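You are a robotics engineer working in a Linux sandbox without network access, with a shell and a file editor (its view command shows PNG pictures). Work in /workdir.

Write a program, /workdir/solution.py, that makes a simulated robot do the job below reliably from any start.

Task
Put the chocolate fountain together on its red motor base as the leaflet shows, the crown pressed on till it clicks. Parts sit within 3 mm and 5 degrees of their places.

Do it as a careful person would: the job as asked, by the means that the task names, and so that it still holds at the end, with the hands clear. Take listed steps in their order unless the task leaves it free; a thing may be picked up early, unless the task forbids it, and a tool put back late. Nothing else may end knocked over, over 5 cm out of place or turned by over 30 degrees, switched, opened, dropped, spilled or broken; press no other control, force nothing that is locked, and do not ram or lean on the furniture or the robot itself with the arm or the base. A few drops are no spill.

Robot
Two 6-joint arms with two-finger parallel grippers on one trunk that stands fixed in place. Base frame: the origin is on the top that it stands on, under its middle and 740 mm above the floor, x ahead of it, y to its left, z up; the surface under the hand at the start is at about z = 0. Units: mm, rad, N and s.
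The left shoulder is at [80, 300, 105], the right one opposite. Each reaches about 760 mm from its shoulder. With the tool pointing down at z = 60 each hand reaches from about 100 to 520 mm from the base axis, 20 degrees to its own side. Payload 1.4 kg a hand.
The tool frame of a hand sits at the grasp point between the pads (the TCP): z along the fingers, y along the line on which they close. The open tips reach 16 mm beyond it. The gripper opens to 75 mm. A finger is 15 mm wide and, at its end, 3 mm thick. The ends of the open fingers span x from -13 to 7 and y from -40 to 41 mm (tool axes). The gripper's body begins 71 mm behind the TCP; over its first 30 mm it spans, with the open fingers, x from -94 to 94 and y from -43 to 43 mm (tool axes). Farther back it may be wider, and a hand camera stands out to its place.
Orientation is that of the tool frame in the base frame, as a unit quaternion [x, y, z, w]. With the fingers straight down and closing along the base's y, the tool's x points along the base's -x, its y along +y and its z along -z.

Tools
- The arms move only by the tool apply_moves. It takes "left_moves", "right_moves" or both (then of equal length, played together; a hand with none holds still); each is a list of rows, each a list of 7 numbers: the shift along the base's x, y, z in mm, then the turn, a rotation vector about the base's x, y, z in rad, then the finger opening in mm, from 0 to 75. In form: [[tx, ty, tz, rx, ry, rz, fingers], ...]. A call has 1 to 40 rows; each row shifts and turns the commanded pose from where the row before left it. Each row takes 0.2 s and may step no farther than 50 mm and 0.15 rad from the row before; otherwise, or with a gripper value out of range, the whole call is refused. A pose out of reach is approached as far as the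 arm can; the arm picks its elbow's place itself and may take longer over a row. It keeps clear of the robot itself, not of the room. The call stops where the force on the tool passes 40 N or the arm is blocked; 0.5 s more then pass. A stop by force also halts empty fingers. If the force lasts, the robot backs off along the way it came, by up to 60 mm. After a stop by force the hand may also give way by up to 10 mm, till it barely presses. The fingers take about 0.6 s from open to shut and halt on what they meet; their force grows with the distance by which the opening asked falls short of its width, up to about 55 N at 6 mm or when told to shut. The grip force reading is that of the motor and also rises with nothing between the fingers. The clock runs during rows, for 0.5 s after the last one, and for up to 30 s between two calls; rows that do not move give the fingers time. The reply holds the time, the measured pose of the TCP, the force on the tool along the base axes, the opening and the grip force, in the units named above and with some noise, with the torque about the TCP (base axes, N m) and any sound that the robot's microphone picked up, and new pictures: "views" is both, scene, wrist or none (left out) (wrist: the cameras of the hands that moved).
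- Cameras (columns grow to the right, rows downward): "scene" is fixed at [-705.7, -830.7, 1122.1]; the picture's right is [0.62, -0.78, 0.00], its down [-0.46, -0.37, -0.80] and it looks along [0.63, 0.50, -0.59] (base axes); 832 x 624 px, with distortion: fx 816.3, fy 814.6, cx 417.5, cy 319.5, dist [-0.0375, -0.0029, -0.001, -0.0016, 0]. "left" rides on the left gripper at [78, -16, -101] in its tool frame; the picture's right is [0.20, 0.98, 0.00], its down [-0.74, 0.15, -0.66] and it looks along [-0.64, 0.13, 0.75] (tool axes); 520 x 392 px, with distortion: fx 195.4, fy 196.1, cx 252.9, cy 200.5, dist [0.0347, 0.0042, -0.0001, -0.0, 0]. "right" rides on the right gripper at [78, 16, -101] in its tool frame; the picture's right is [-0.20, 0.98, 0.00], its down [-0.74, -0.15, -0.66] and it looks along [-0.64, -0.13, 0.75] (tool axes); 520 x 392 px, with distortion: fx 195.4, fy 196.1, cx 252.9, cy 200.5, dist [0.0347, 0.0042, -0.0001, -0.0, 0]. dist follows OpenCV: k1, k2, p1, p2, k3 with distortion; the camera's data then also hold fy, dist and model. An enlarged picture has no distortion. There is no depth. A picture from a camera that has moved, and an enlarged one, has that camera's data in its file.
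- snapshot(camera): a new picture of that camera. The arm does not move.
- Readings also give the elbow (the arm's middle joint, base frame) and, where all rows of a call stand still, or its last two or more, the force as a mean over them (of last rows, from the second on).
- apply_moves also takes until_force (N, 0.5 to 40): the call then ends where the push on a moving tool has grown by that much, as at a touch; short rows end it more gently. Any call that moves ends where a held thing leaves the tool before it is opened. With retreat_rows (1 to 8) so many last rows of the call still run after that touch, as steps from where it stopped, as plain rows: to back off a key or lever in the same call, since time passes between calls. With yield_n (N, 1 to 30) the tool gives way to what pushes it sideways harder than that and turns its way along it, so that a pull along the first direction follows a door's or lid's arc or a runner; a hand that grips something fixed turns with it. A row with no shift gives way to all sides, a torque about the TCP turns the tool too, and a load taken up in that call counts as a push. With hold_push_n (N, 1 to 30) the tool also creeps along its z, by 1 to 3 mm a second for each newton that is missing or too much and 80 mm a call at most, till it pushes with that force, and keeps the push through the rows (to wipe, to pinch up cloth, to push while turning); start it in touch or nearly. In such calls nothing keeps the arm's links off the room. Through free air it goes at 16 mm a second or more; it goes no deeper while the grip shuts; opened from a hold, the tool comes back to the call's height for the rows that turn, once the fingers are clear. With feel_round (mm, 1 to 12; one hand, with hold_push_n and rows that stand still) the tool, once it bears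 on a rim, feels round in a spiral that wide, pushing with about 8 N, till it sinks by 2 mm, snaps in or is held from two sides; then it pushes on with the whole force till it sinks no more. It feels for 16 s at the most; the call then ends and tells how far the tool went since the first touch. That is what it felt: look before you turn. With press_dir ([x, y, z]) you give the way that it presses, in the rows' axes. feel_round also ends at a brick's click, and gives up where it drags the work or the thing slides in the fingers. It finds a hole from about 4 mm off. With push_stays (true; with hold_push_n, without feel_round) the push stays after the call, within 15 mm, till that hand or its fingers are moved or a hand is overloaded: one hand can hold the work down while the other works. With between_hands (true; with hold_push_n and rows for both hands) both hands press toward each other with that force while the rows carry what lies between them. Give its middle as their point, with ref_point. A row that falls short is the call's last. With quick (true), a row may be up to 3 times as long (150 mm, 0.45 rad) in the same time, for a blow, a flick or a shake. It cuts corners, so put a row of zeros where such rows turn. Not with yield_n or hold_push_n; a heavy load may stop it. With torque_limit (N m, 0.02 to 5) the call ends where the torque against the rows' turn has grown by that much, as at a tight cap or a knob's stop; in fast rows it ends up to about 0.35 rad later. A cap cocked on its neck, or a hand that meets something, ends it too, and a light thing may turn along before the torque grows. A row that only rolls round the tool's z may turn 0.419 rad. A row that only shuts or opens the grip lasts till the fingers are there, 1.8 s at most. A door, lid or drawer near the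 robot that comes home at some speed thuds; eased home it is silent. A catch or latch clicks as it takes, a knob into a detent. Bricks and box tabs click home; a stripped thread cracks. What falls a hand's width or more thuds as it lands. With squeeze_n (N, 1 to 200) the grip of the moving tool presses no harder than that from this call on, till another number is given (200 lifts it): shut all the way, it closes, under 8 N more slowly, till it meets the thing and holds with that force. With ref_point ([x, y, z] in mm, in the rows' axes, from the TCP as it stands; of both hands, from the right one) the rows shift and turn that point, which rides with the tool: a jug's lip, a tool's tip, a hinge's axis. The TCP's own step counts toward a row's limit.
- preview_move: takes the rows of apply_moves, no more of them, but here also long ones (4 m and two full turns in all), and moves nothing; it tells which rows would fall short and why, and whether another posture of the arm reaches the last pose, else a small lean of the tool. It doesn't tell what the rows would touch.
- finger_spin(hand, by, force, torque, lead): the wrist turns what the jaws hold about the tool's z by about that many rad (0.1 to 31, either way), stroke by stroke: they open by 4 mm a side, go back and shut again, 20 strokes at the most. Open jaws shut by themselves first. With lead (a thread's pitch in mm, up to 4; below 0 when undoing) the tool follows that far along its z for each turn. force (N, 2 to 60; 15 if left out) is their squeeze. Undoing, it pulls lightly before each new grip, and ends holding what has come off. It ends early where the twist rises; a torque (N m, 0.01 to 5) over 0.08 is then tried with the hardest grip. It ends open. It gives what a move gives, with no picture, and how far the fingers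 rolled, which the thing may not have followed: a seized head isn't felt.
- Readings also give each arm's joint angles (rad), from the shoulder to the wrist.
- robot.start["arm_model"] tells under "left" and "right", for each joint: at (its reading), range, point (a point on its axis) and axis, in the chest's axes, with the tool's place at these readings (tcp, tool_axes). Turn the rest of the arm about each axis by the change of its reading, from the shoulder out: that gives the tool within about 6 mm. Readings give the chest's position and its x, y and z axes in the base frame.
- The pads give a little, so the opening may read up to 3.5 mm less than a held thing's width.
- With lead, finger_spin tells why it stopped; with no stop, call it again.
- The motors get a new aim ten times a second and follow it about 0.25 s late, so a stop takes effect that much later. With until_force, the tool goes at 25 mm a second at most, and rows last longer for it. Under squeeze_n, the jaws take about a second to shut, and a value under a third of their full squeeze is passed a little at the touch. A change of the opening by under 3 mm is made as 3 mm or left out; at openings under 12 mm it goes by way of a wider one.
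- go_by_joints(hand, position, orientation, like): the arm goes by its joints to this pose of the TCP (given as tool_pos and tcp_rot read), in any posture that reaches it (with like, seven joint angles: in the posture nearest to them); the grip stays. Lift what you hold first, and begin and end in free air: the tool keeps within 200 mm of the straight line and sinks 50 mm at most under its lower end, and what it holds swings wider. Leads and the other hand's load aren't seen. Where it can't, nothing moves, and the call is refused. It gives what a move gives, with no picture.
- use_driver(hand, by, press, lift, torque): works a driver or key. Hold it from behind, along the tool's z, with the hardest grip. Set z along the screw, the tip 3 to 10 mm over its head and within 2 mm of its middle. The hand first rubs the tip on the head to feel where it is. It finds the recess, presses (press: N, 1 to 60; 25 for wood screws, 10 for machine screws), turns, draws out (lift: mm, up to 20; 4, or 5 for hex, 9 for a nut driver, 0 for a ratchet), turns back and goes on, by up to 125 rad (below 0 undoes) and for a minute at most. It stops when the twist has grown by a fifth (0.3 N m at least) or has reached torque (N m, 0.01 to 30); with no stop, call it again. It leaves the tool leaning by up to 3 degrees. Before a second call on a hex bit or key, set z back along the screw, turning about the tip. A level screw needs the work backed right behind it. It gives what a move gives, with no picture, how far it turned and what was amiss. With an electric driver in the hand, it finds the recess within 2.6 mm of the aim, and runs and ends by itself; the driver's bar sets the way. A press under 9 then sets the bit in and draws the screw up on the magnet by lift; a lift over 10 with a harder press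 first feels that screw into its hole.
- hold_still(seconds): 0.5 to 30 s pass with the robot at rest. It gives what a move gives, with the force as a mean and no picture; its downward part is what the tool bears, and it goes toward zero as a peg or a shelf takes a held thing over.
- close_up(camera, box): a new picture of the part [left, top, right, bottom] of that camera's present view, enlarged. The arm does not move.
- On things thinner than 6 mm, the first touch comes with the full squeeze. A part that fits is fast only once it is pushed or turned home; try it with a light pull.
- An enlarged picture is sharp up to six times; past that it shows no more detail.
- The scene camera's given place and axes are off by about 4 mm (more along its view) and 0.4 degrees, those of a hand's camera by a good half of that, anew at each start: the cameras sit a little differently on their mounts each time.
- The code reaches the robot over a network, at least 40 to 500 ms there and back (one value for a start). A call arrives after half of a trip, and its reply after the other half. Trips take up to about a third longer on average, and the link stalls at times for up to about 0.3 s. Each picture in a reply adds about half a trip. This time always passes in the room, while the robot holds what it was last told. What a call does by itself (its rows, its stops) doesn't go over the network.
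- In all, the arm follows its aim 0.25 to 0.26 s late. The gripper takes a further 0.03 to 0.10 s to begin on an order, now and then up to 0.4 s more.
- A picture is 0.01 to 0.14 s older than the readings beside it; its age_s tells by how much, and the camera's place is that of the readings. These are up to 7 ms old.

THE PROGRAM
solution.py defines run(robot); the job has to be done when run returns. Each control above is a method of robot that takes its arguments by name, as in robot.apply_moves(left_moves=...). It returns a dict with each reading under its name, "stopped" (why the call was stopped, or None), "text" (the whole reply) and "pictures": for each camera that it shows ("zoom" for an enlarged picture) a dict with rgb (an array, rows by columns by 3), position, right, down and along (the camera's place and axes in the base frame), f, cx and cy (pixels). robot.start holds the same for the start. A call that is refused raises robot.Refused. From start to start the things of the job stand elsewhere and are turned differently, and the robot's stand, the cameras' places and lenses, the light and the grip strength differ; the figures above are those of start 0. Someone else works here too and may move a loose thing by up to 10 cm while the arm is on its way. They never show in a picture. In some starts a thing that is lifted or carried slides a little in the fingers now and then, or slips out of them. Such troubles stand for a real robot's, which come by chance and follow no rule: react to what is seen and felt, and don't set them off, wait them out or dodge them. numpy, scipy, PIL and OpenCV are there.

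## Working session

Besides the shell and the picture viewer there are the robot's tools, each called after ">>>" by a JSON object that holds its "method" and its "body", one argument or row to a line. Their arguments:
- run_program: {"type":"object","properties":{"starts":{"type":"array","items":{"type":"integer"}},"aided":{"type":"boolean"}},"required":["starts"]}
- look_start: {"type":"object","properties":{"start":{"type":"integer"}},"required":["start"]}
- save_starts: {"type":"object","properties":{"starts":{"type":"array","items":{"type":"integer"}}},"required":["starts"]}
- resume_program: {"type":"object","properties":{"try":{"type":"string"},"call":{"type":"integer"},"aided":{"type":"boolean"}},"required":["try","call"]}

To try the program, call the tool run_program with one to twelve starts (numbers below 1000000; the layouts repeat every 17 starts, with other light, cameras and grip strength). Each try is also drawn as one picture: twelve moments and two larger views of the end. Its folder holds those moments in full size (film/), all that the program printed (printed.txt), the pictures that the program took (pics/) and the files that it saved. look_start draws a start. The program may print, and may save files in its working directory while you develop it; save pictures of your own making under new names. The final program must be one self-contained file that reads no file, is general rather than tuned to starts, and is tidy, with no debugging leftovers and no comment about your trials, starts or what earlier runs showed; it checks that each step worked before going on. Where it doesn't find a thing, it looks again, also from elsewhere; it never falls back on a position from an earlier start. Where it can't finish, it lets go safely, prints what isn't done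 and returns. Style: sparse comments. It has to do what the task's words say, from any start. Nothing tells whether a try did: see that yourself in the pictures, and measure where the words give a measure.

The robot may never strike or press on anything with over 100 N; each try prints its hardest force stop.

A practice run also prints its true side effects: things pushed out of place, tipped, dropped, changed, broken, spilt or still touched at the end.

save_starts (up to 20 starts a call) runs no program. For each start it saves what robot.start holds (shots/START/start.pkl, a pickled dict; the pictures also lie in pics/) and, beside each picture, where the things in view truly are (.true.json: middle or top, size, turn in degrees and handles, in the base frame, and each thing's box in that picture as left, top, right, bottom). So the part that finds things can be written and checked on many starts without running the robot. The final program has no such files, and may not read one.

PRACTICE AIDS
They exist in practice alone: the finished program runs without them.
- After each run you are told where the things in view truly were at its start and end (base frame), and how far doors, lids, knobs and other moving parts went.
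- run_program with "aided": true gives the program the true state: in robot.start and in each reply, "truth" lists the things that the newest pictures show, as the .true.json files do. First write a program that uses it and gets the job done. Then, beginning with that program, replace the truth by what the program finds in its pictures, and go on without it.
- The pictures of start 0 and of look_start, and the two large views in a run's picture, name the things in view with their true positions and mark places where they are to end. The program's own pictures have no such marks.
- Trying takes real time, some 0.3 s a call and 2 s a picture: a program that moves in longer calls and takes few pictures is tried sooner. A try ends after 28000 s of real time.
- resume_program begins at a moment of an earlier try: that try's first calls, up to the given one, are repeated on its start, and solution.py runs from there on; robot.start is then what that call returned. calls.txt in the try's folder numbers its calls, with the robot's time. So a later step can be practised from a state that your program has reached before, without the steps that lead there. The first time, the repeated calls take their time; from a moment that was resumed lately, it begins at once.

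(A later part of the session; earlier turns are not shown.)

>>> {"method": "run_program", "body": {
  "starts": [121,122,123,124,125,126,127,128,129,130,131,132]
}}

```text
start 121: the program ran to its end; ended at 849 s after 578 calls; force stops 0; side effects: none; picture: runs/061_start121/film.png
truly, at the start (base frame, mm): fountain motor base middle [387.0, 240.0, 51.0], turned -108.0 degrees; fountain basin middle [218.0, 485.0, 19.0], turned 122.0 degrees; fountain tower middle [334.0, 63.0, 77.0], turned 170.0 degrees; large fountain tier middle [198.0, 61.0, 17.0], turned 104.0 degrees; medium fountain tier middle [218.0, -104.0, 17.0], turned -7.0 degrees; small fountain tier middle [440.0, 49.0, 17.0], turned 155.0 degrees; fountain auger middle [454.0, 460.0, 11.0], turned 15.0 degrees; fountain crown middle [332.0, -148.0, 10.0], turned 56.0 degrees; black filter foam middle [425.0, -285.0, 45.0], turned -90.0 degrees; blue filter foam middle [425.0, -375.0, 45.0], turned -90.0 degrees; filter grid middle [285.0, -311.0, 50.0], turned -90.0 degrees; filter grid middle [285.0, -266.0, 50.0], turned -90.0 degrees; filter impeller middle [285.0, -359.0, 27.0], turned -90.0 degrees; drip stand middle [285.0, -315.0, 13.0], turned -90.0 degrees; carbon cartridge middle [425.0, -460.0, 45.0], turned -90.0 degrees; chocolate fountain leaflet middle [628.0, 273.0, 133.0], turned -87.0 degrees
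truly, at the end (base frame, mm): fountain motor base middle [387.0, 240.0, 51.0], turned -108.0 degrees; fountain basin middle [387.0, 240.0, 85.0], turned 68.0 degrees; fountain tower middle [387.0, 241.0, 146.0], turned -55.0 degrees; large fountain tier middle [387.0, 241.0, 130.0], turned 136.0 degrees; medium fountain tier middle [387.0, 241.0, 162.0], turned 50.0 degrees; small fountain tier middle [387.0, 241.0, 192.0], turned 160.0 degrees; fountain auger middle [388.0, 240.0, 168.0], turned 6.0 degrees; fountain crown middle [387.0, 241.0, 224.0], turned 107.0 degrees; filter case middle [285.0, -540.0, 60.0], turned -90.0 degrees; filter impeller middle [285.0, -359.0, 27.0], turned -90.0 degrees; filter grid middle [285.0, -311.0, 50.0], turned -90.0 degrees; carbon cartridge middle [425.0, -460.0, 45.0], turned -90.0 degrees; blue filter foam middle [425.0, -375.0, 45.0], turned -90.0 degrees; filter grid middle [285.0, -266.0, 50.0], turned -90.0 degrees; drip stand middle [285.0, -315.0, 13.0], turned -90.0 degrees; black filter foam middle [425.0, -285.0, 45.0], turned -90.0 degrees
The fountain is put together and its crown has clicked.

start 122: the program ran to its end; ended at 707 s after 543 calls; force stops 0; side effects: none; picture: runs/061_start122/film.png
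truly, at the start (base frame, mm): fountain motor base middle [211.0, 12.0, 51.0], turned 1.0 degrees; fountain basin middle [227.0, 270.0, 19.0], turned -90.0 degrees; fountain tower middle [413.0, -91.0, 77.0], turned -48.0 degrees; large fountain tier middle [159.0, -162.0, 17.0], turned -151.0 degrees; medium fountain tier middle [291.0, -350.0, 17.0], turned 37.0 degrees; small fountain tier middle [507.0, -297.0, 17.0], turned -107.0 degrees; fountain auger middle [441.0, 290.0, 11.0], turned -11.0 degrees; fountain crown middle [408.0, -361.0, 10.0], turned -14.0 degrees; black filter foam middle [425.0, -485.0, 45.0], turned -90.0 degrees; filter grid middle [285.0, -466.0, 50.0], turned -90.0 degrees; filter grid middle [285.0, -511.0, 50.0], turned -90.0 degrees; drip stand middle [285.0, -515.0, 13.0], turned -90.0 degrees; blue filter foam middle [425.0, -575.0, 45.0], turned -90.0 degrees; filter impeller middle [285.0, -559.0, 27.0], turned -90.0 degrees; chocolate fountain leaflet middle [622.0, 50.0, 133.0], turned -86.0 degrees; carbon cartridge middle [425.0, -660.0, 45.0], turned -90.0 degrees
truly, at the end (base frame, mm): fountain motor base middle [211.0, 12.0, 51.0], turned 1.0 degrees; fountain basin middle [211.0, 12.0, 85.0], turned 180.0 degrees; fountain tower middle [212.0, 12.0, 146.0], turned -18.0 degrees; large fountain tier middle [212.0, 12.0, 130.0], turned 170.0 degrees; medium fountain tier middle [212.0, 13.0, 162.0], turned 143.0 degrees; small fountain tier middle [211.0, 12.0, 192.0], turned -47.0 degrees; fountain auger middle [212.0, 13.0, 168.0], turned -43.0 degrees; fountain crown middle [212.0, 12.0, 224.0], turned 51.0 degrees; filter grid middle [285.0, -466.0, 50.0], turned -90.0 degrees; filter grid middle [285.0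, -511.0, 50.0], turned -90.0 degrees; filter impeller middle [285.0, -559.0, 27.0], turned -90.0 degrees; drip stand middle [285.0, -515.0, 13.0], turned -90.0 degrees; black filter foam middle [425.0, -485.0, 45.0], turned -90.0 degrees; blue filter foam middle [425.0, -575.0, 45.0], turned -90.0 degrees; carbon cartridge middle [425.0, -660.0, 45.0], turned -90.0 degrees; filter case middle [285.0, -740.0, 60.0], turned -90.0 degrees
The fountain is put together and its crown has clicked.

start 123: the program ran to its end; ended at 747 s after 596 calls; force stops 0; side effects: none; picture: runs/061_start123/film.png
truly, at the start (base frame, mm): fountain motor base middle [275.0, 188.0, 51.0], turned 153.0 degrees; fountain basin middle [326.0, 415.0, 19.0], turned -5.0 degrees; fountain tower middle [434.0, 88.0, 77.0], turned -167.0 degrees; large fountain tier middle [239.0, -90.0, 17.0], turned -128.0 degrees; medium fountain tier middle [281.0, -264.0, 17.0], turned -144.0 degrees; small fountain tier middle [510.0, -248.0, 17.0], turned -8.0 degrees; fountain auger middle [457.0, 321.0, 11.0], turned 0.0 degrees; fountain crown middle [396.0, -87.0, 10.0], turned 130.0 degrees; black filter foam middle [425.0, -385.0, 45.0], turned -90.0 degrees; filter grid middle [285.0, -366.0, 50.0], turned -90.0 degrees; filter grid middle [285.0, -411.0, 50.0], turned -90.0 degrees; drip stand middle [285.0, -415.0, 13.0], turned -90.0 degrees; blue filter foam middle [425.0, -475.0, 45.0], turned -90.0 degrees; filter impeller middle [285.0, -459.0, 27.0], turned -90.0 degrees; chocolate fountain leaflet middle [596.0, 136.0, 133.0], turned -94.0 degrees; carbon cartridge middle [425.0, -560.0, 45.0], turned -90.0 degrees
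truly, at the end (base frame, mm): fountain motor base middle [275.0, 188.0, 51.0], turned 153.0 degrees; fountain basin middle [276.0, 188.0, 85.0], turned -64.0 degrees; fountain tower middle [276.0, 188.0, 146.0], turned -147.0 degrees; large fountain tier middle [276.0, 187.0, 130.0], turned -78.0 degrees; medium fountain tier middle [276.0, 188.0, 162.0], turned -103.0 degrees; small fountain tier middle [276.0, 188.0, 192.0], turned 31.0 degrees; fountain auger middle [275.0, 188.0, 168.0], turned -3.0 degrees; fountain crown middle [276.0, 188.0, 224.0], turned 149.0 degrees; filter grid middle [285.0, -411.0, 50.0], turned -90.0 degrees; filter grid middle [285.0, -366.0, 50.0], turned -90.0 degrees; filter impeller middle [285.0, -459.0, 27.0], turned -90.0 degrees; drip stand middle [285.0, -415.0, 13.0], turned -90.0 degrees; blue filter foam middle [425.0, -475.0, 45.0], turned -90.0 degrees; black filter foam middle [425.0, -385.0, 45.0], turned -90.0 degrees; carbon cartridge middle [425.0, -560.0, 45.0], turned -90.0 degrees; filter case middle [285.0, -640.0, 60.0], turned -90.0 degrees
The fountain is put together and its crown has clicked.

start 124: the program ran to its end; ended at 701 s after 486 calls; force stops 0; side effects: none; picture: runs/061_start124/film.png
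truly, at the start (base frame, mm): fountain motor base middle [297.0, 206.0, 51.0], turned -19.0 degrees; fountain basin middle [306.0, 479.0, 19.0], turned -27.0 degrees; fountain tower middle [422.0, 65.0, 77.0], turned 73.0 degrees; large fountain tier middle [234.0, 14.0, 17.0], turned 58.0 degrees; medium fountain tier middle [200.0, -166.0, 17.0], turned 164.0 degrees; small fountain tier middle [487.0, -64.0, 17.0], turned -21.0 degrees; fountain auger middle [464.0, 394.0, 11.0], turned -11.0 degrees; fountain crown middle [477.0, 146.0, 10.0], turned 0.0 degrees; black filter foam middle [425.0, -285.0, 45.0], turned -90.0 degrees; blue filter foam middle [425.0, -375.0, 45.0], turned -90.0 degrees; filter grid middle [285.0, -311.0, 50.0], turned -90.0 degrees; filter grid middle [285.0, -266.0, 50.0], turned -90.0 degrees; filter impeller middle [285.0, -359.0, 27.0], turned -90.0 degrees; drip stand middle [285.0, -315.0, 13.0], turned -90.0 degrees; carbon cartridge middle [425.0, -460.0, 45.0], turned -90.0 degrees; chocolate fountain leaflet middle [633.0, 261.0, 133.0], turned -90.0 degrees
truly, at the end (base frame, mm): fountain motor base middle [297.0, 206.0, 51.0], turned -19.0 degrees; fountain basin middle [297.0, 207.0, 85.0], turned -97.0 degrees; fountain tower middle [296.0, 207.0, 146.0], turned 63.0 degrees; large fountain tier middle [297.0, 207.0, 130.0], turned 87.0 degrees; medium fountain tier middle [297.0, 207.0, 162.0], turned -146.0 degrees; small fountain tier middle [296.0, 206.0, 192.0], turned 0.0 degrees; fountain auger middle [296.0, 207.0, 168.0], turned -23.0 degrees; fountain crown middle [296.0, 207.0, 224.0], turned 60.0 degrees; filter case middle [285.0, -540.0, 60.0], turned -90.0 degrees; filter impeller middle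 [285.0, -359.0, 27.0], turned -90.0 degrees; filter grid middle [285.0, -311.0, 50.0], turned -90.0 degrees; carbon cartridge middle [425.0, -460.0, 45.0], turned -90.0 degrees; filter grid middle [285.0, -266.0, 50.0], turned -90.0 degrees; blue filter foam middle [425.0, -375.0, 45.0], turned -90.0 degrees; drip stand middle [285.0, -315.0, 13.0], turned -90.0 degrees; black filter foam middle [425.0, -285.0, 45.0], turned -90.0 degrees
The fountain is put together and its crown has clicked.

start 125: the program ran to its end; ended at 1226 s after 607 calls; force stops 0; side effects: none; picture: runs/061_start125/film.png
truly, at the start (base frame, mm): fountain motor base middle [320.0, 220.0, 51.0], turned -90.0 degrees; fountain basin middle [296.0, 444.0, 19.0], turned 92.0 degrees; fountain tower middle [456.0, 123.0, 77.0], turned -121.0 degrees; large fountain tier middle [106.0, 137.0, 17.0], turned 159.0 degrees; medium fountain tier middle [213.0, -97.0, 17.0], turned -169.0 degrees; small fountain tier middle [453.0, -23.0, 17.0], turned -135.0 degrees; fountain auger middle [489.0, 395.0, 11.0], turned 3.0 degrees; fountain crown middle [287.0, 15.0, 10.0], turned -1.0 degrees; black filter foam middle [425.0, -285.0, 45.0], turned -90.0 degrees; blue filter foam middle [425.0, -375.0, 45.0], turned -90.0 degrees; filter grid middle [285.0, -311.0, 50.0], turned -90.0 degrees; filter grid middle [285.0, -266.0, 50.0], turned -90.0 degrees; filter impeller middle [285.0, -359.0, 27.0], turned -90.0 degrees; drip stand middle [285.0, -315.0, 13.0], turned -90.0 degrees; carbon cartridge middle [425.0, -460.0, 45.0], turned -90.0 degrees; chocolate fountain leaflet middle [633.0, 257.0, 133.0], turned -88.0 degrees
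truly, at the end (base frame, mm): fountain motor base middle [320.0, 220.0, 51.0], turned -90.0 degrees; fountain basin middle [320.0, 220.0, 85.0], turned 52.0 degrees; fountain tower middle [320.0, 220.0, 146.0], turned -121.0 degrees; large fountain tier middle [320.0, 220.0, 130.0], turned 160.0 degrees; medium fountain tier middle [320.0, 220.0, 162.0], turned -93.0 degrees; small fountain tier middle [319.0, 220.0, 192.0], turned -105.0 degrees; fountain auger middle [320.0, 221.0, 168.0], turned -11.0 degrees; fountain crown middle [320.0, 220.0, 224.0], turned 39.0 degrees; filter case middle [285.0, -540.0, 60.0], turned -90.0 degrees; filter impeller middle [285.0, -359.0, 27.0], turned -90.0 degrees; filter grid middle [285.0, -311.0, 50.0], turned -90.0 degrees; carbon cartridge middle [425.0, -460.0, 45.0], turned -90.0 degrees; blue filter foam middle [425.0, -375.0, 45.0], turned -90.0 degrees; filter grid middle [285.0, -266.0, 50.0], turned -90.0 degrees; drip stand middle [285.0, -315.0, 13.0], turned -90.0 degrees; black filter foam middle [425.0, -285.0, 45.0], turned -90.0 degrees
The fountain is put together and its crown has clicked.

start 126: the program ran to its end; ended at 646 s after 512 calls; force stops 0; side effects: none; picture: runs/061_start126/film.png
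truly, at the start (base frame, mm): fountain motor base middle [320.0, -100.0, 51.0], turned -92.0 degrees; fountain basin middle [220.0, 108.0, 19.0], turned 25.0 degrees; fountain tower middle [302.0, -410.0, 77.0], turned -2.0 degrees; large fountain tier middle [377.0, -266.0, 17.0], turned 7.0 degrees; medium fountain tier middle [216.0, -299.0, 17.0], turned -5.0 degrees; small fountain tier middle [561.0, -336.0, 17.0], turned -58.0 degrees; fountain auger middle [455.0, 131.0, 11.0], turned 1.0 degrees; fountain crown middle [467.0, -135.0, 10.0], turned 13.0 degrees; black filter foam middle [425.0, -585.0, 45.0], turned -90.0 degrees; filter grid middle [285.0, -611.0, 50.0], turned -90.0 degrees; chocolate fountain leaflet middle [618.0, -23.0, 133.0], turned -87.0 degrees; drip stand middle [285.0, -615.0, 13.0], turned -90.0 degrees; blue filter foam middle [425.0, -675.0, 45.0], turned -90.0 degrees
truly, at the end (base frame, mm): fountain motor base middle [320.0, -100.0, 51.0], turned -92.0 degrees; fountain basin middle [320.0, -100.0, 85.0], turned -6.0 degrees; fountain tower middle [320.0, -99.0, 146.0], turned 67.0 degrees; large fountain tier middle [321.0, -99.0, 130.0], turned -4.0 degrees; medium fountain tier middle [321.0, -100.0, 162.0], turned 3.0 degrees; small fountain tier middle [320.0, -99.0, 192.0], turned -18.0 degrees; fountain auger middle [319.0, -100.0, 168.0], turned -53.0 degrees; fountain crown middle [320.0, -99.0, 224.0], turned -28.0 degrees; filter grid middle [285.0, -566.0, 50.0], turned -90.0 degrees; filter grid middle [285.0, -611.0, 50.0], turned -90.0 degrees; drip stand middle [285.0, -615.0, 13.0], turned -90.0 degrees; black filter foam middle [425.0, -585.0, 45.0], turned -90.0 degrees; filter impeller middle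 [285.0, -659.0, 27.0], turned -90.0 degrees; blue filter foam middle [425.0, -675.0, 45.0], turned -90.0 degrees; carbon cartridge middle [425.0, -760.0, 45.0], turned -90.0 degrees
The fountain is put together and its crown has clicked.

start 127: the program ran to its end; ended at 877 s after 568 calls; force stops 0; side effects: none; picture: runs/061_start127/film.png
truly, at the start (base frame, mm): fountain motor base middle [379.0, 229.0, 51.0], turned -86.0 degrees; fountain basin middle [278.0, 442.0, 19.0], turned -151.0 degrees; fountain tower middle [206.0, 162.0, 77.0], turned 111.0 degrees; large fountain tier middle [181.0, 22.0, 17.0], turned -34.0 degrees; medium fountain tier middle [129.0, -151.0, 17.0], turned 90.0 degrees; small fountain tier middle [359.0, -43.0, 17.0], turned -21.0 degrees; fountain auger middle [448.0, 413.0, 11.0], turned -6.0 degrees; fountain crown middle [390.0, -187.0, 10.0], turned 118.0 degrees; black filter foam middle [425.0, -285.0, 45.0], turned -90.0 degrees; blue filter foam middle [425.0, -375.0, 45.0], turned -90.0 degrees; filter grid middle [285.0, -311.0, 50.0], turned -90.0 degrees; filter grid middle [285.0, -266.0, 50.0], turned -90.0 degrees; filter impeller middle [285.0, -359.0, 27.0], turned -90.0 degrees; drip stand middle [285.0, -315.0, 13.0], turned -90.0 degrees; carbon cartridge middle [425.0, -460.0, 45.0], turned -90.0 degrees; chocolate fountain leaflet middle [632.0, 166.0, 133.0], turned -89.0 degrees
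truly, at the end (base frame, mm): fountain motor base middle [379.0, 229.0, 51.0], turned -86.0 degrees; fountain basin middle [378.0, 229.0, 85.0], turned 149.0 degrees; fountain tower middle [379.0, 229.0, 146.0], turned 120.0 degrees; large fountain tier middle [379.0, 229.0, 130.0], turned 6.0 degrees; medium fountain tier middle [379.0, 229.0, 162.0], turned 165.0 degrees; small fountain tier middle [378.0, 229.0, 192.0], turned 20.0 degrees; fountain auger middle [379.0, 229.0, 168.0], turned 7.0 degrees; fountain crown middle [379.0, 229.0, 224.0], turned -165.0 degrees; filter impeller middle [285.0, -359.0, 27.0], turned -90.0 degrees; filter case middle [285.0, -540.0, 60.0], turned -90.0 degrees; filter grid middle [285.0, -311.0, 50.0], turned -90.0 degrees; carbon cartridge middle [425.0, -460.0, 45.0], turned -90.0 degrees; filter grid middle [285.0, -266.0, 50.0], turned -90.0 degrees; blue filter foam middle [425.0, -375.0, 45.0], turned -90.0 degrees; drip stand middle [285.0, -315.0, 13.0], turned -90.0 degrees; black filter foam middle [425.0, -285.0, 45.0], turned -90.0 degrees
The fountain is put together and its crown has clicked.

start 128: the program ran to its end; ended at 830 s after 642 calls; force stops 0; side effects: none; picture: runs/061_start128/film.png
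truly, at the start (base frame, mm): fountain motor base middle [289.0, 127.0, 51.0], turned 166.0 degrees; fountain basin middle [249.0, 360.0, 19.0], turned 79.0 degrees; fountain tower middle [121.0, 86.0, 77.0], turned 8.0 degrees; large fountain tier middle [140.0, -55.0, 17.0], turned 100.0 degrees; medium fountain tier middle [198.0, -225.0, 17.0], turned 111.0 degrees; small fountain tier middle [348.0, -170.0, 17.0], turned -166.0 degrees; fountain auger middle [413.0, 319.0, 11.0], turned -4.0 degrees; fountain crown middle [372.0, -308.0, 10.0], turned -169.0 degrees; black filter foam middle [375.0, -385.0, 45.0], turned -90.0 degrees; filter grid middle [235.0, -366.0, 50.0], turned -90.0 degrees; blue filter foam middle [375.0, -475.0, 45.0], turned -90.0 degrees; filter grid middle [235.0, -411.0, 50.0], turned -90.0 degrees; drip stand middle [235.0, -415.0, 13.0], turned -90.0 degrees; chocolate fountain leaflet middle [567.0, 121.0, 133.0], turned -92.0 degrees; filter impeller middle [235.0, -459.0, 27.0], turned -90.0 degrees; carbon cartridge middle [375.0, -560.0, 45.0], turned -90.0 degrees
truly, at the end (base frame, mm): fountain motor base middle [289.0, 127.0, 51.0], turned 166.0 degrees; fountain basin middle [289.0, 128.0, 85.0], turned 0.0 degrees; fountain tower middle [290.0, 128.0, 146.0], turned -14.0 degrees; large fountain tier middle [290.0, 127.0, 130.0], turned 163.0 degrees; medium fountain tier middle [290.0, 128.0, 162.0], turned 151.0 degrees; small fountain tier middle [290.0, 129.0, 192.0], turned -135.0 degrees; fountain auger middle [289.0, 128.0, 168.0], turned -21.0 degrees; fountain crown middle [290.0, 128.0, 224.0], turned -57.0 degrees; filter grid middle [235.0, -411.0, 50.0], turned -90.0 degrees; filter grid middle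 [235.0, -366.0, 50.0], turned -90.0 degrees; filter impeller middle [235.0, -459.0, 27.0], turned -90.0 degrees; blue filter foam middle [375.0, -475.0, 45.0], turned -90.0 degrees; black filter foam middle [375.0, -385.0, 45.0], turned -90.0 degrees; drip stand middle [235.0, -415.0, 13.0], turned -90.0 degrees; carbon cartridge middle [375.0, -560.0, 45.0], turned -90.0 degrees; filter case middle [235.0, -640.0, 60.0], turned -90.0 degrees
The fountain is put together and its crown has clicked.

start 129: the program ran to its end; ended at 795 s after 568 calls; force stops 0; side effects: none; picture: runs/061_start129/film.png
truly, at the start (base frame, mm): fountain motor base middle [209.0, 227.0, 51.0], turned -77.0 degrees; fountain basin middle [243.0, 477.0, 19.0], turned -93.0 degrees; fountain tower middle [175.0, -124.0, 77.0], turned -3.0 degrees; large fountain tier middle [428.0, 160.0, 17.0], turned 7.0 degrees; medium fountain tier middle [292.0, -92.0, 17.0], turned 94.0 degrees; small fountain tier middle [478.0, -29.0, 17.0], turned 109.0 degrees; fountain auger middle [392.0, 364.0, 11.0], turned -2.0 degrees; fountain crown middle [438.0, -179.0, 10.0], turned 62.0 degrees; black filter foam middle [425.0, -285.0, 45.0], turned -90.0 degrees; blue filter foam middle [425.0, -375.0, 45.0], turned -90.0 degrees; filter grid middle [285.0, -311.0, 50.0], turned -90.0 degrees; filter grid middle [285.0, -266.0, 50.0], turned -90.0 degrees; filter impeller middle [285.0, -359.0, 27.0], turned -90.0 degrees; drip stand middle [285.0, -315.0, 13.0], turned -90.0 degrees; carbon cartridge middle [425.0, -460.0, 45.0], turned -90.0 degrees; chocolate fountain leaflet middle [636.0, 291.0, 133.0], turned -89.0 degrees
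truly, at the end (base frame, mm): fountain motor base middle [209.0, 227.0, 51.0], turned -77.0 degrees; fountain basin middle [210.0, 228.0, 85.0], turned -132.0 degrees; fountain tower middle [210.0, 228.0, 146.0], turned 68.0 degrees; large fountain tier middle [210.0, 229.0, 130.0], turned -14.0 degrees; medium fountain tier middle [210.0, 228.0, 162.0], turned 125.0 degrees; small fountain tier middle [210.0, 228.0, 192.0], turned 121.0 degrees; fountain auger middle [210.0, 227.0, 168.0], turned 97.0 degrees; fountain crown middle [210.0, 228.0, 224.0], turned 94.0 degrees; filter case middle [285.0, -540.0, 60.0], turned -90.0 degrees; filter impeller middle [285.0, -359.0, 27.0], turned -90.0 degrees; filter grid middle [285.0, -311.0, 50.0], turned -90.0 degrees; carbon cartridge middle [425.0, -460.0, 45.0], turned -90.0 degrees; filter grid middle [285.0, -266.0, 50.0], turned -90.0 degrees; blue filter foam middle [425.0, -375.0, 45.0], turned -90.0 degrees; drip stand middle [285.0, -315.0, 13.0], turned -90.0 degrees; black filter foam middle [425.0, -285.0, 45.0], turned -90.0 degrees
The fountain is put together and its crown has clicked.

start 130: the program ran to its end; ended at 913 s after 672 calls; force stops 0; side effects: none; picture: runs/061_start130/film.png
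truly, at the start (base frame, mm): fountain motor base middle [229.0, 237.0, 51.0], turned -37.0 degrees; fountain basin middle [157.0, 478.0, 19.0], turned -122.0 degrees; fountain tower middle [417.0, 96.0, 77.0], turned -101.0 degrees; large fountain tier middle [249.0, 49.0, 17.0], turned -93.0 degrees; medium fountain tier middle [436.0, -14.0, 17.0], turned 64.0 degrees; small fountain tier middle [561.0, -205.0, 17.0], turned 123.0 degrees; fountain auger middle [374.0, 497.0, 11.0], turned 20.0 degrees; fountain crown middle [407.0, 190.0, 10.0], turned -117.0 degrees; black filter foam middle [425.0, -285.0, 45.0], turned -90.0 degrees; blue filter foam middle [425.0, -375.0, 45.0], turned -90.0 degrees; filter grid middle [285.0, -311.0, 50.0], turned -90.0 degrees; filter grid middle [285.0, -266.0, 50.0], turned -90.0 degrees; filter impeller middle [285.0, -359.0, 27.0], turned -90.0 degrees; drip stand middle [285.0, -315.0, 13.0], turned -90.0 degrees; carbon cartridge middle [425.0, -460.0, 45.0], turned -90.0 degrees; chocolate fountain leaflet middle [633.0, 234.0, 133.0], turned -89.0 degrees
truly, at the end (base frame, mm): fountain basin middle [229.0, 236.0, 85.0], turned 148.0 degrees; fountain tower middle [229.0, 236.0, 146.0], turned -80.0 degrees; large fountain tier middle [229.0, 235.0, 130.0], turned -82.0 degrees; medium fountain tier middle [228.0, 236.0, 162.0], turned 84.0 degrees; small fountain tier middle [229.0, 236.0, 192.0], turned -178.0 degrees; fountain auger middle [229.0, 236.0, 168.0], turned 89.0 degrees; fountain crown middle [229.0, 236.0, 224.0], turned -47.0 degrees; filter case middle [285.0, -540.0, 60.0], turned -90.0 degrees; filter impeller middle [285.0, -359.0, 27.0], turned -90.0 degrees; filter grid middle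 [285.0, -311.0, 50.0], turned -90.0 degrees; carbon cartridge middle [425.0, -460.0, 45.0], turned -90.0 degrees; blue filter foam middle [425.0, -375.0, 45.0], turned -90.0 degrees; filter grid middle [285.0, -266.0, 50.0], turned -90.0 degrees; drip stand middle [285.0, -315.0, 13.0], turned -90.0 degrees; black filter foam middle [425.0, -285.0, 45.0], turned -90.0 degrees; filter lid middle [425.0, -655.0, 28.0], turned -90.0 degrees
The fountain is put together and its crown has clicked.

start 131: the program ran to its end; ended at 709 s after 529 calls; force stops 0; side effects: none; picture: runs/061_start131/film.png
truly, at the start (base frame, mm): fountain motor base middle [320.0, 123.0, 51.0], turned 3.0 degrees; fountain basin middle [215.0, 364.0, 19.0], turned -97.0 degrees; fountain tower middle [393.0, -181.0, 77.0], turned 27.0 degrees; large fountain tier middle [157.0, 29.0, 17.0], turned -83.0 degrees; medium fountain tier middle [92.0, -132.0, 17.0], turned -128.0 degrees; small fountain tier middle [327.0, -91.0, 17.0], turned 86.0 degrees; fountain auger middle [459.0, 350.0, 11.0], turned -25.0 degrees; fountain crown middle [430.0, -42.0, 10.0], turned 27.0 degrees; black filter foam middle [425.0, -385.0, 45.0], turned -90.0 degrees; filter grid middle [285.0, -366.0, 50.0], turned -90.0 degrees; filter grid middle [285.0, -411.0, 50.0], turned -90.0 degrees; drip stand middle [285.0, -415.0, 13.0], turned -90.0 degrees; blue filter foam middle [425.0, -475.0, 45.0], turned -90.0 degrees; filter impeller middle [285.0, -459.0, 27.0], turned -90.0 degrees; chocolate fountain leaflet middle [635.0, 175.0, 133.0], turned -87.0 degrees; carbon cartridge middle [425.0, -560.0, 45.0], turned -90.0 degrees
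truly, at the end (base frame, mm): fountain motor base middle [320.0, 123.0, 51.0], turned 3.0 degrees; fountain basin middle [320.0, 124.0, 85.0], turned 163.0 degrees; fountain tower middle [321.0, 124.0, 146.0], turned 68.0 degrees; large fountain tier middle [321.0, 124.0, 130.0], turned -63.0 degrees; medium fountain tier middle [321.0, 124.0, 162.0], turned -43.0 degrees; small fountain tier middle [321.0, 124.0, 192.0], turned 107.0 degrees; fountain auger middle [319.0, 124.0, 168.0], turned -15.0 degrees; fountain crown middle [321.0, 124.0, 224.0], turned -2.0 degrees; filter grid middle [285.0, -411.0, 50.0], turned -90.0 degrees; filter grid middle [285.0, -366.0, 50.0], turned -90.0 degrees; filter impeller middle [285.0, -459.0, 27.0], turned -90.0 degrees; drip stand middle [285.0, -415.0, 13.0], turned -90.0 degrees; blue filter foam middle [425.0, -475.0, 45.0], turned -90.0 degrees; black filter foam middle [425.0, -385.0, 45.0], turned -90.0 degrees; carbon cartridge middle [425.0, -560.0, 45.0], turned -90.0 degrees; filter case middle [285.0, -640.0, 60.0], turned -90.0 degrees
The fountain is put together and its crown has clicked.

start 132: the program ran to its end; ended at 996 s after 767 calls; force stops 0; side effects: none; picture: runs/061_start132/film.png
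truly, at the start (base frame, mm): fountain motor base middle [327.0, -187.0, 51.0], turned -89.0 degrees; fountain basin middle [221.0, 128.0, 19.0], turned 169.0 degrees; fountain tower middle [202.0, -37.0, 77.0], turned 54.0 degrees; large fountain tier middle [60.0, -134.0, 17.0], turned -8.0 degrees; medium fountain tier middle [219.0, -345.0, 17.0], turned -177.0 degrees; small fountain tier middle [398.0, -359.0, 17.0], turned -19.0 degrees; fountain auger middle [393.0, 111.0, 11.0], turned -4.0 degrees; fountain crown middle [291.0, -469.0, 10.0], turned -148.0 degrees; black filter foam middle [325.0, -535.0, 45.0], turned -90.0 degrees; chocolate fountain leaflet middle [533.0, -55.0, 133.0], turned -90.0 degrees; filter grid middle [185.0, -516.0, 50.0], turned -90.0 degrees; filter grid middle [185.0, -561.0, 50.0], turned -90.0 degrees; drip stand middle [185.0, -565.0, 13.0], turned -90.0 degrees; filter impeller middle [185.0, -609.0, 27.0], turned -90.0 degrees; carbon cartridge middle [325.0, -710.0, 45.0], turned -90.0 degrees
truly, at the end (base frame, mm): fountain motor base middle [327.0, -187.0, 51.0], turned -89.0 degrees; fountain basin middle [327.0, -188.0, 85.0], turned 128.0 degrees; fountain tower middle [327.0, -189.0, 146.0], turned 14.0 degrees; large fountain tier middle [328.0, -188.0, 130.0], turned -7.0 degrees; medium fountain tier middle [327.0, -188.0, 162.0], turned -102.0 degrees; small fountain tier middle [327.0, -189.0, 192.0], turned 1.0 degrees; fountain auger middle [326.0, -188.0, 168.0], turned -53.0 degrees; fountain crown middle [327.0, -189.0, 224.0], turned -107.0 degrees; filter grid middle [185.0, -516.0, 50.0], turned -90.0 degrees; black filter foam middle [325.0, -535.0, 45.0], turned -90.0 degrees; filter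 grid middle [185.0, -561.0, 50.0], turned -90.0 degrees; blue filter foam middle [325.0, -625.0, 45.0], turned -90.0 degrees; drip stand middle [185.0, -565.0, 13.0], turned -90.0 degrees; filter impeller middle [185.0, -609.0, 27.0], turned -90.0 degrees; carbon cartridge middle [325.0, -710.0, 45.0], turned -90.0 degrees
The fountain is put together and its crown has clicked.
```

```bash
cd /workdir; ls runs/061_start125; head -c 2500 runs/061_start125/calls.txt; echo; for s in $(seq 121 132); do echo -n "$s: "; grep -ciE "thud|left the|slip|leaves" runs/061_start$s/calls.txt; done; df -h /workdir | tail -1
```

```text
calls.txt
film
film.png
pics
printed.txt
solution.py
1 2.4 s apply_moves
2 4.9 s apply_moves
3 9.1 s apply_moves
4 12.5 s apply_moves
5 12.9 s close_up
6 34.8 s apply_moves
7 35.3 s snapshot
8 49.4 s close_up
9 72.1 s apply_moves
10 72.6 s snapshot
11 89.0 s apply_moves
12 89.5 s snapshot
13 99.5 s apply_moves
14 106.1 s apply_moves
15 106.6 s snapshot
16 116.0 s close_up
17 129.5 s apply_moves
18 130.2 s snapshot
19 140.3 s apply_moves
20 140.8 s snapshot
21 143.3 s apply_moves
22 144.6 s close_up
23 152.7 s apply_moves
24 153.1 s snapshot
25 154.2 s close_up
26 158.2 s apply_moves
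27 158.7 s snapshot
28 162.7 s apply_moves
29 163.2 s snapshot
30 167.1 s apply_moves
31 167.6 s snapshot
32 170.6 s apply_moves
33 171.1 s snapshot
34 174.8 s apply_moves
35 182.2 s apply_moves
36 182.7 s snapshot
37 183.7 s close_up
38 187.8 s apply_moves
39 188.4 s snapshot
40 192.3 s apply_moves
41 192.8 s snapshot
42 196.4 s apply_moves
43 196.9 s snapshot
44 199.7 s apply_moves
45 200.2 s snapshot
46 203.8 s apply_moves
47 207.9 s apply_moves
48 208.4 s close_up
49 211.2 s apply_moves
50 211.7 s close_up
51 213.8 s apply_moves
52 214.2 s close_up
53 216.0 s apply_moves
54 216.6 s close_up
55 219.5 s apply_moves
56 221.1 s apply_moves
57 223.3 s apply_moves
58 223.7 s close_up
59 228.6 s apply_moves
60 237.7 s apply_moves
61 238.4 s close_up
62 239.3 s close_up
63 240.2 s close_up
64 241.1 s close_up
65 242.0 s close_up
66 242.9 s close_up
67 244.6 s apply_moves
68 245.2 s close_up
69 246.1 s close_up
70 247.0 s close_up
71 249.2 s apply_moves
72 249.7 s close_up
73 250.9 s close_up
74 251.8 s close_up
75 252.6 s close_up
76 253.8 s close_up
77 254.8 s close_up
78 256.2 s apply_moves
79 256.7 s close_up
80 257.9 s close_up
81 258.8 s close_up
82 260.6 s apply_moves
83 261.1 s close_up
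84 262.2 s close_up
85 263.2 s close_up
86 265.2 s apply_moves
87 266.7 s apply_moves
88 269.3 s apply_moves
89 269.8 s close_up
90 270.6 s close_up
91 271.3 s close_up
92 272.1 s close_up
93 272.8 s close_up
94 273.6 s close_up
95 280.0 s apply_moves
96 287.9 s apply_moves
97 288.5 s close_up
98 296.5 s apply_moves
99 297.0 s close_up
100 299.8 s apply_moves
101 300.4 s close_up
102 302.6 s apply_moves
103 303.1 s close_up
104 304.8 s apply_moves
105 305.4 s close_up
106 306.9 s apply_moves
107 307.5 s close_up
108 309.0 s apply_moves
109 309.5 s close_up
110 310.9 s apply_moves
111 311.5 s close_up
112 312.9 s apply_moves
113 315.3 s apply_moves
114 316.8 s apply_moves
115 319.1 s apply_moves
116 319.6 s close_up
117 324.5 s apply_moves
118 3
121: 0
122: 0
123: 0
124: 0
125: 0
126: 0
127: 0
128: 0
129: 0
130: 0
131: 0
132: 0
/dev/vda        252G   18G   64G  22% /
```

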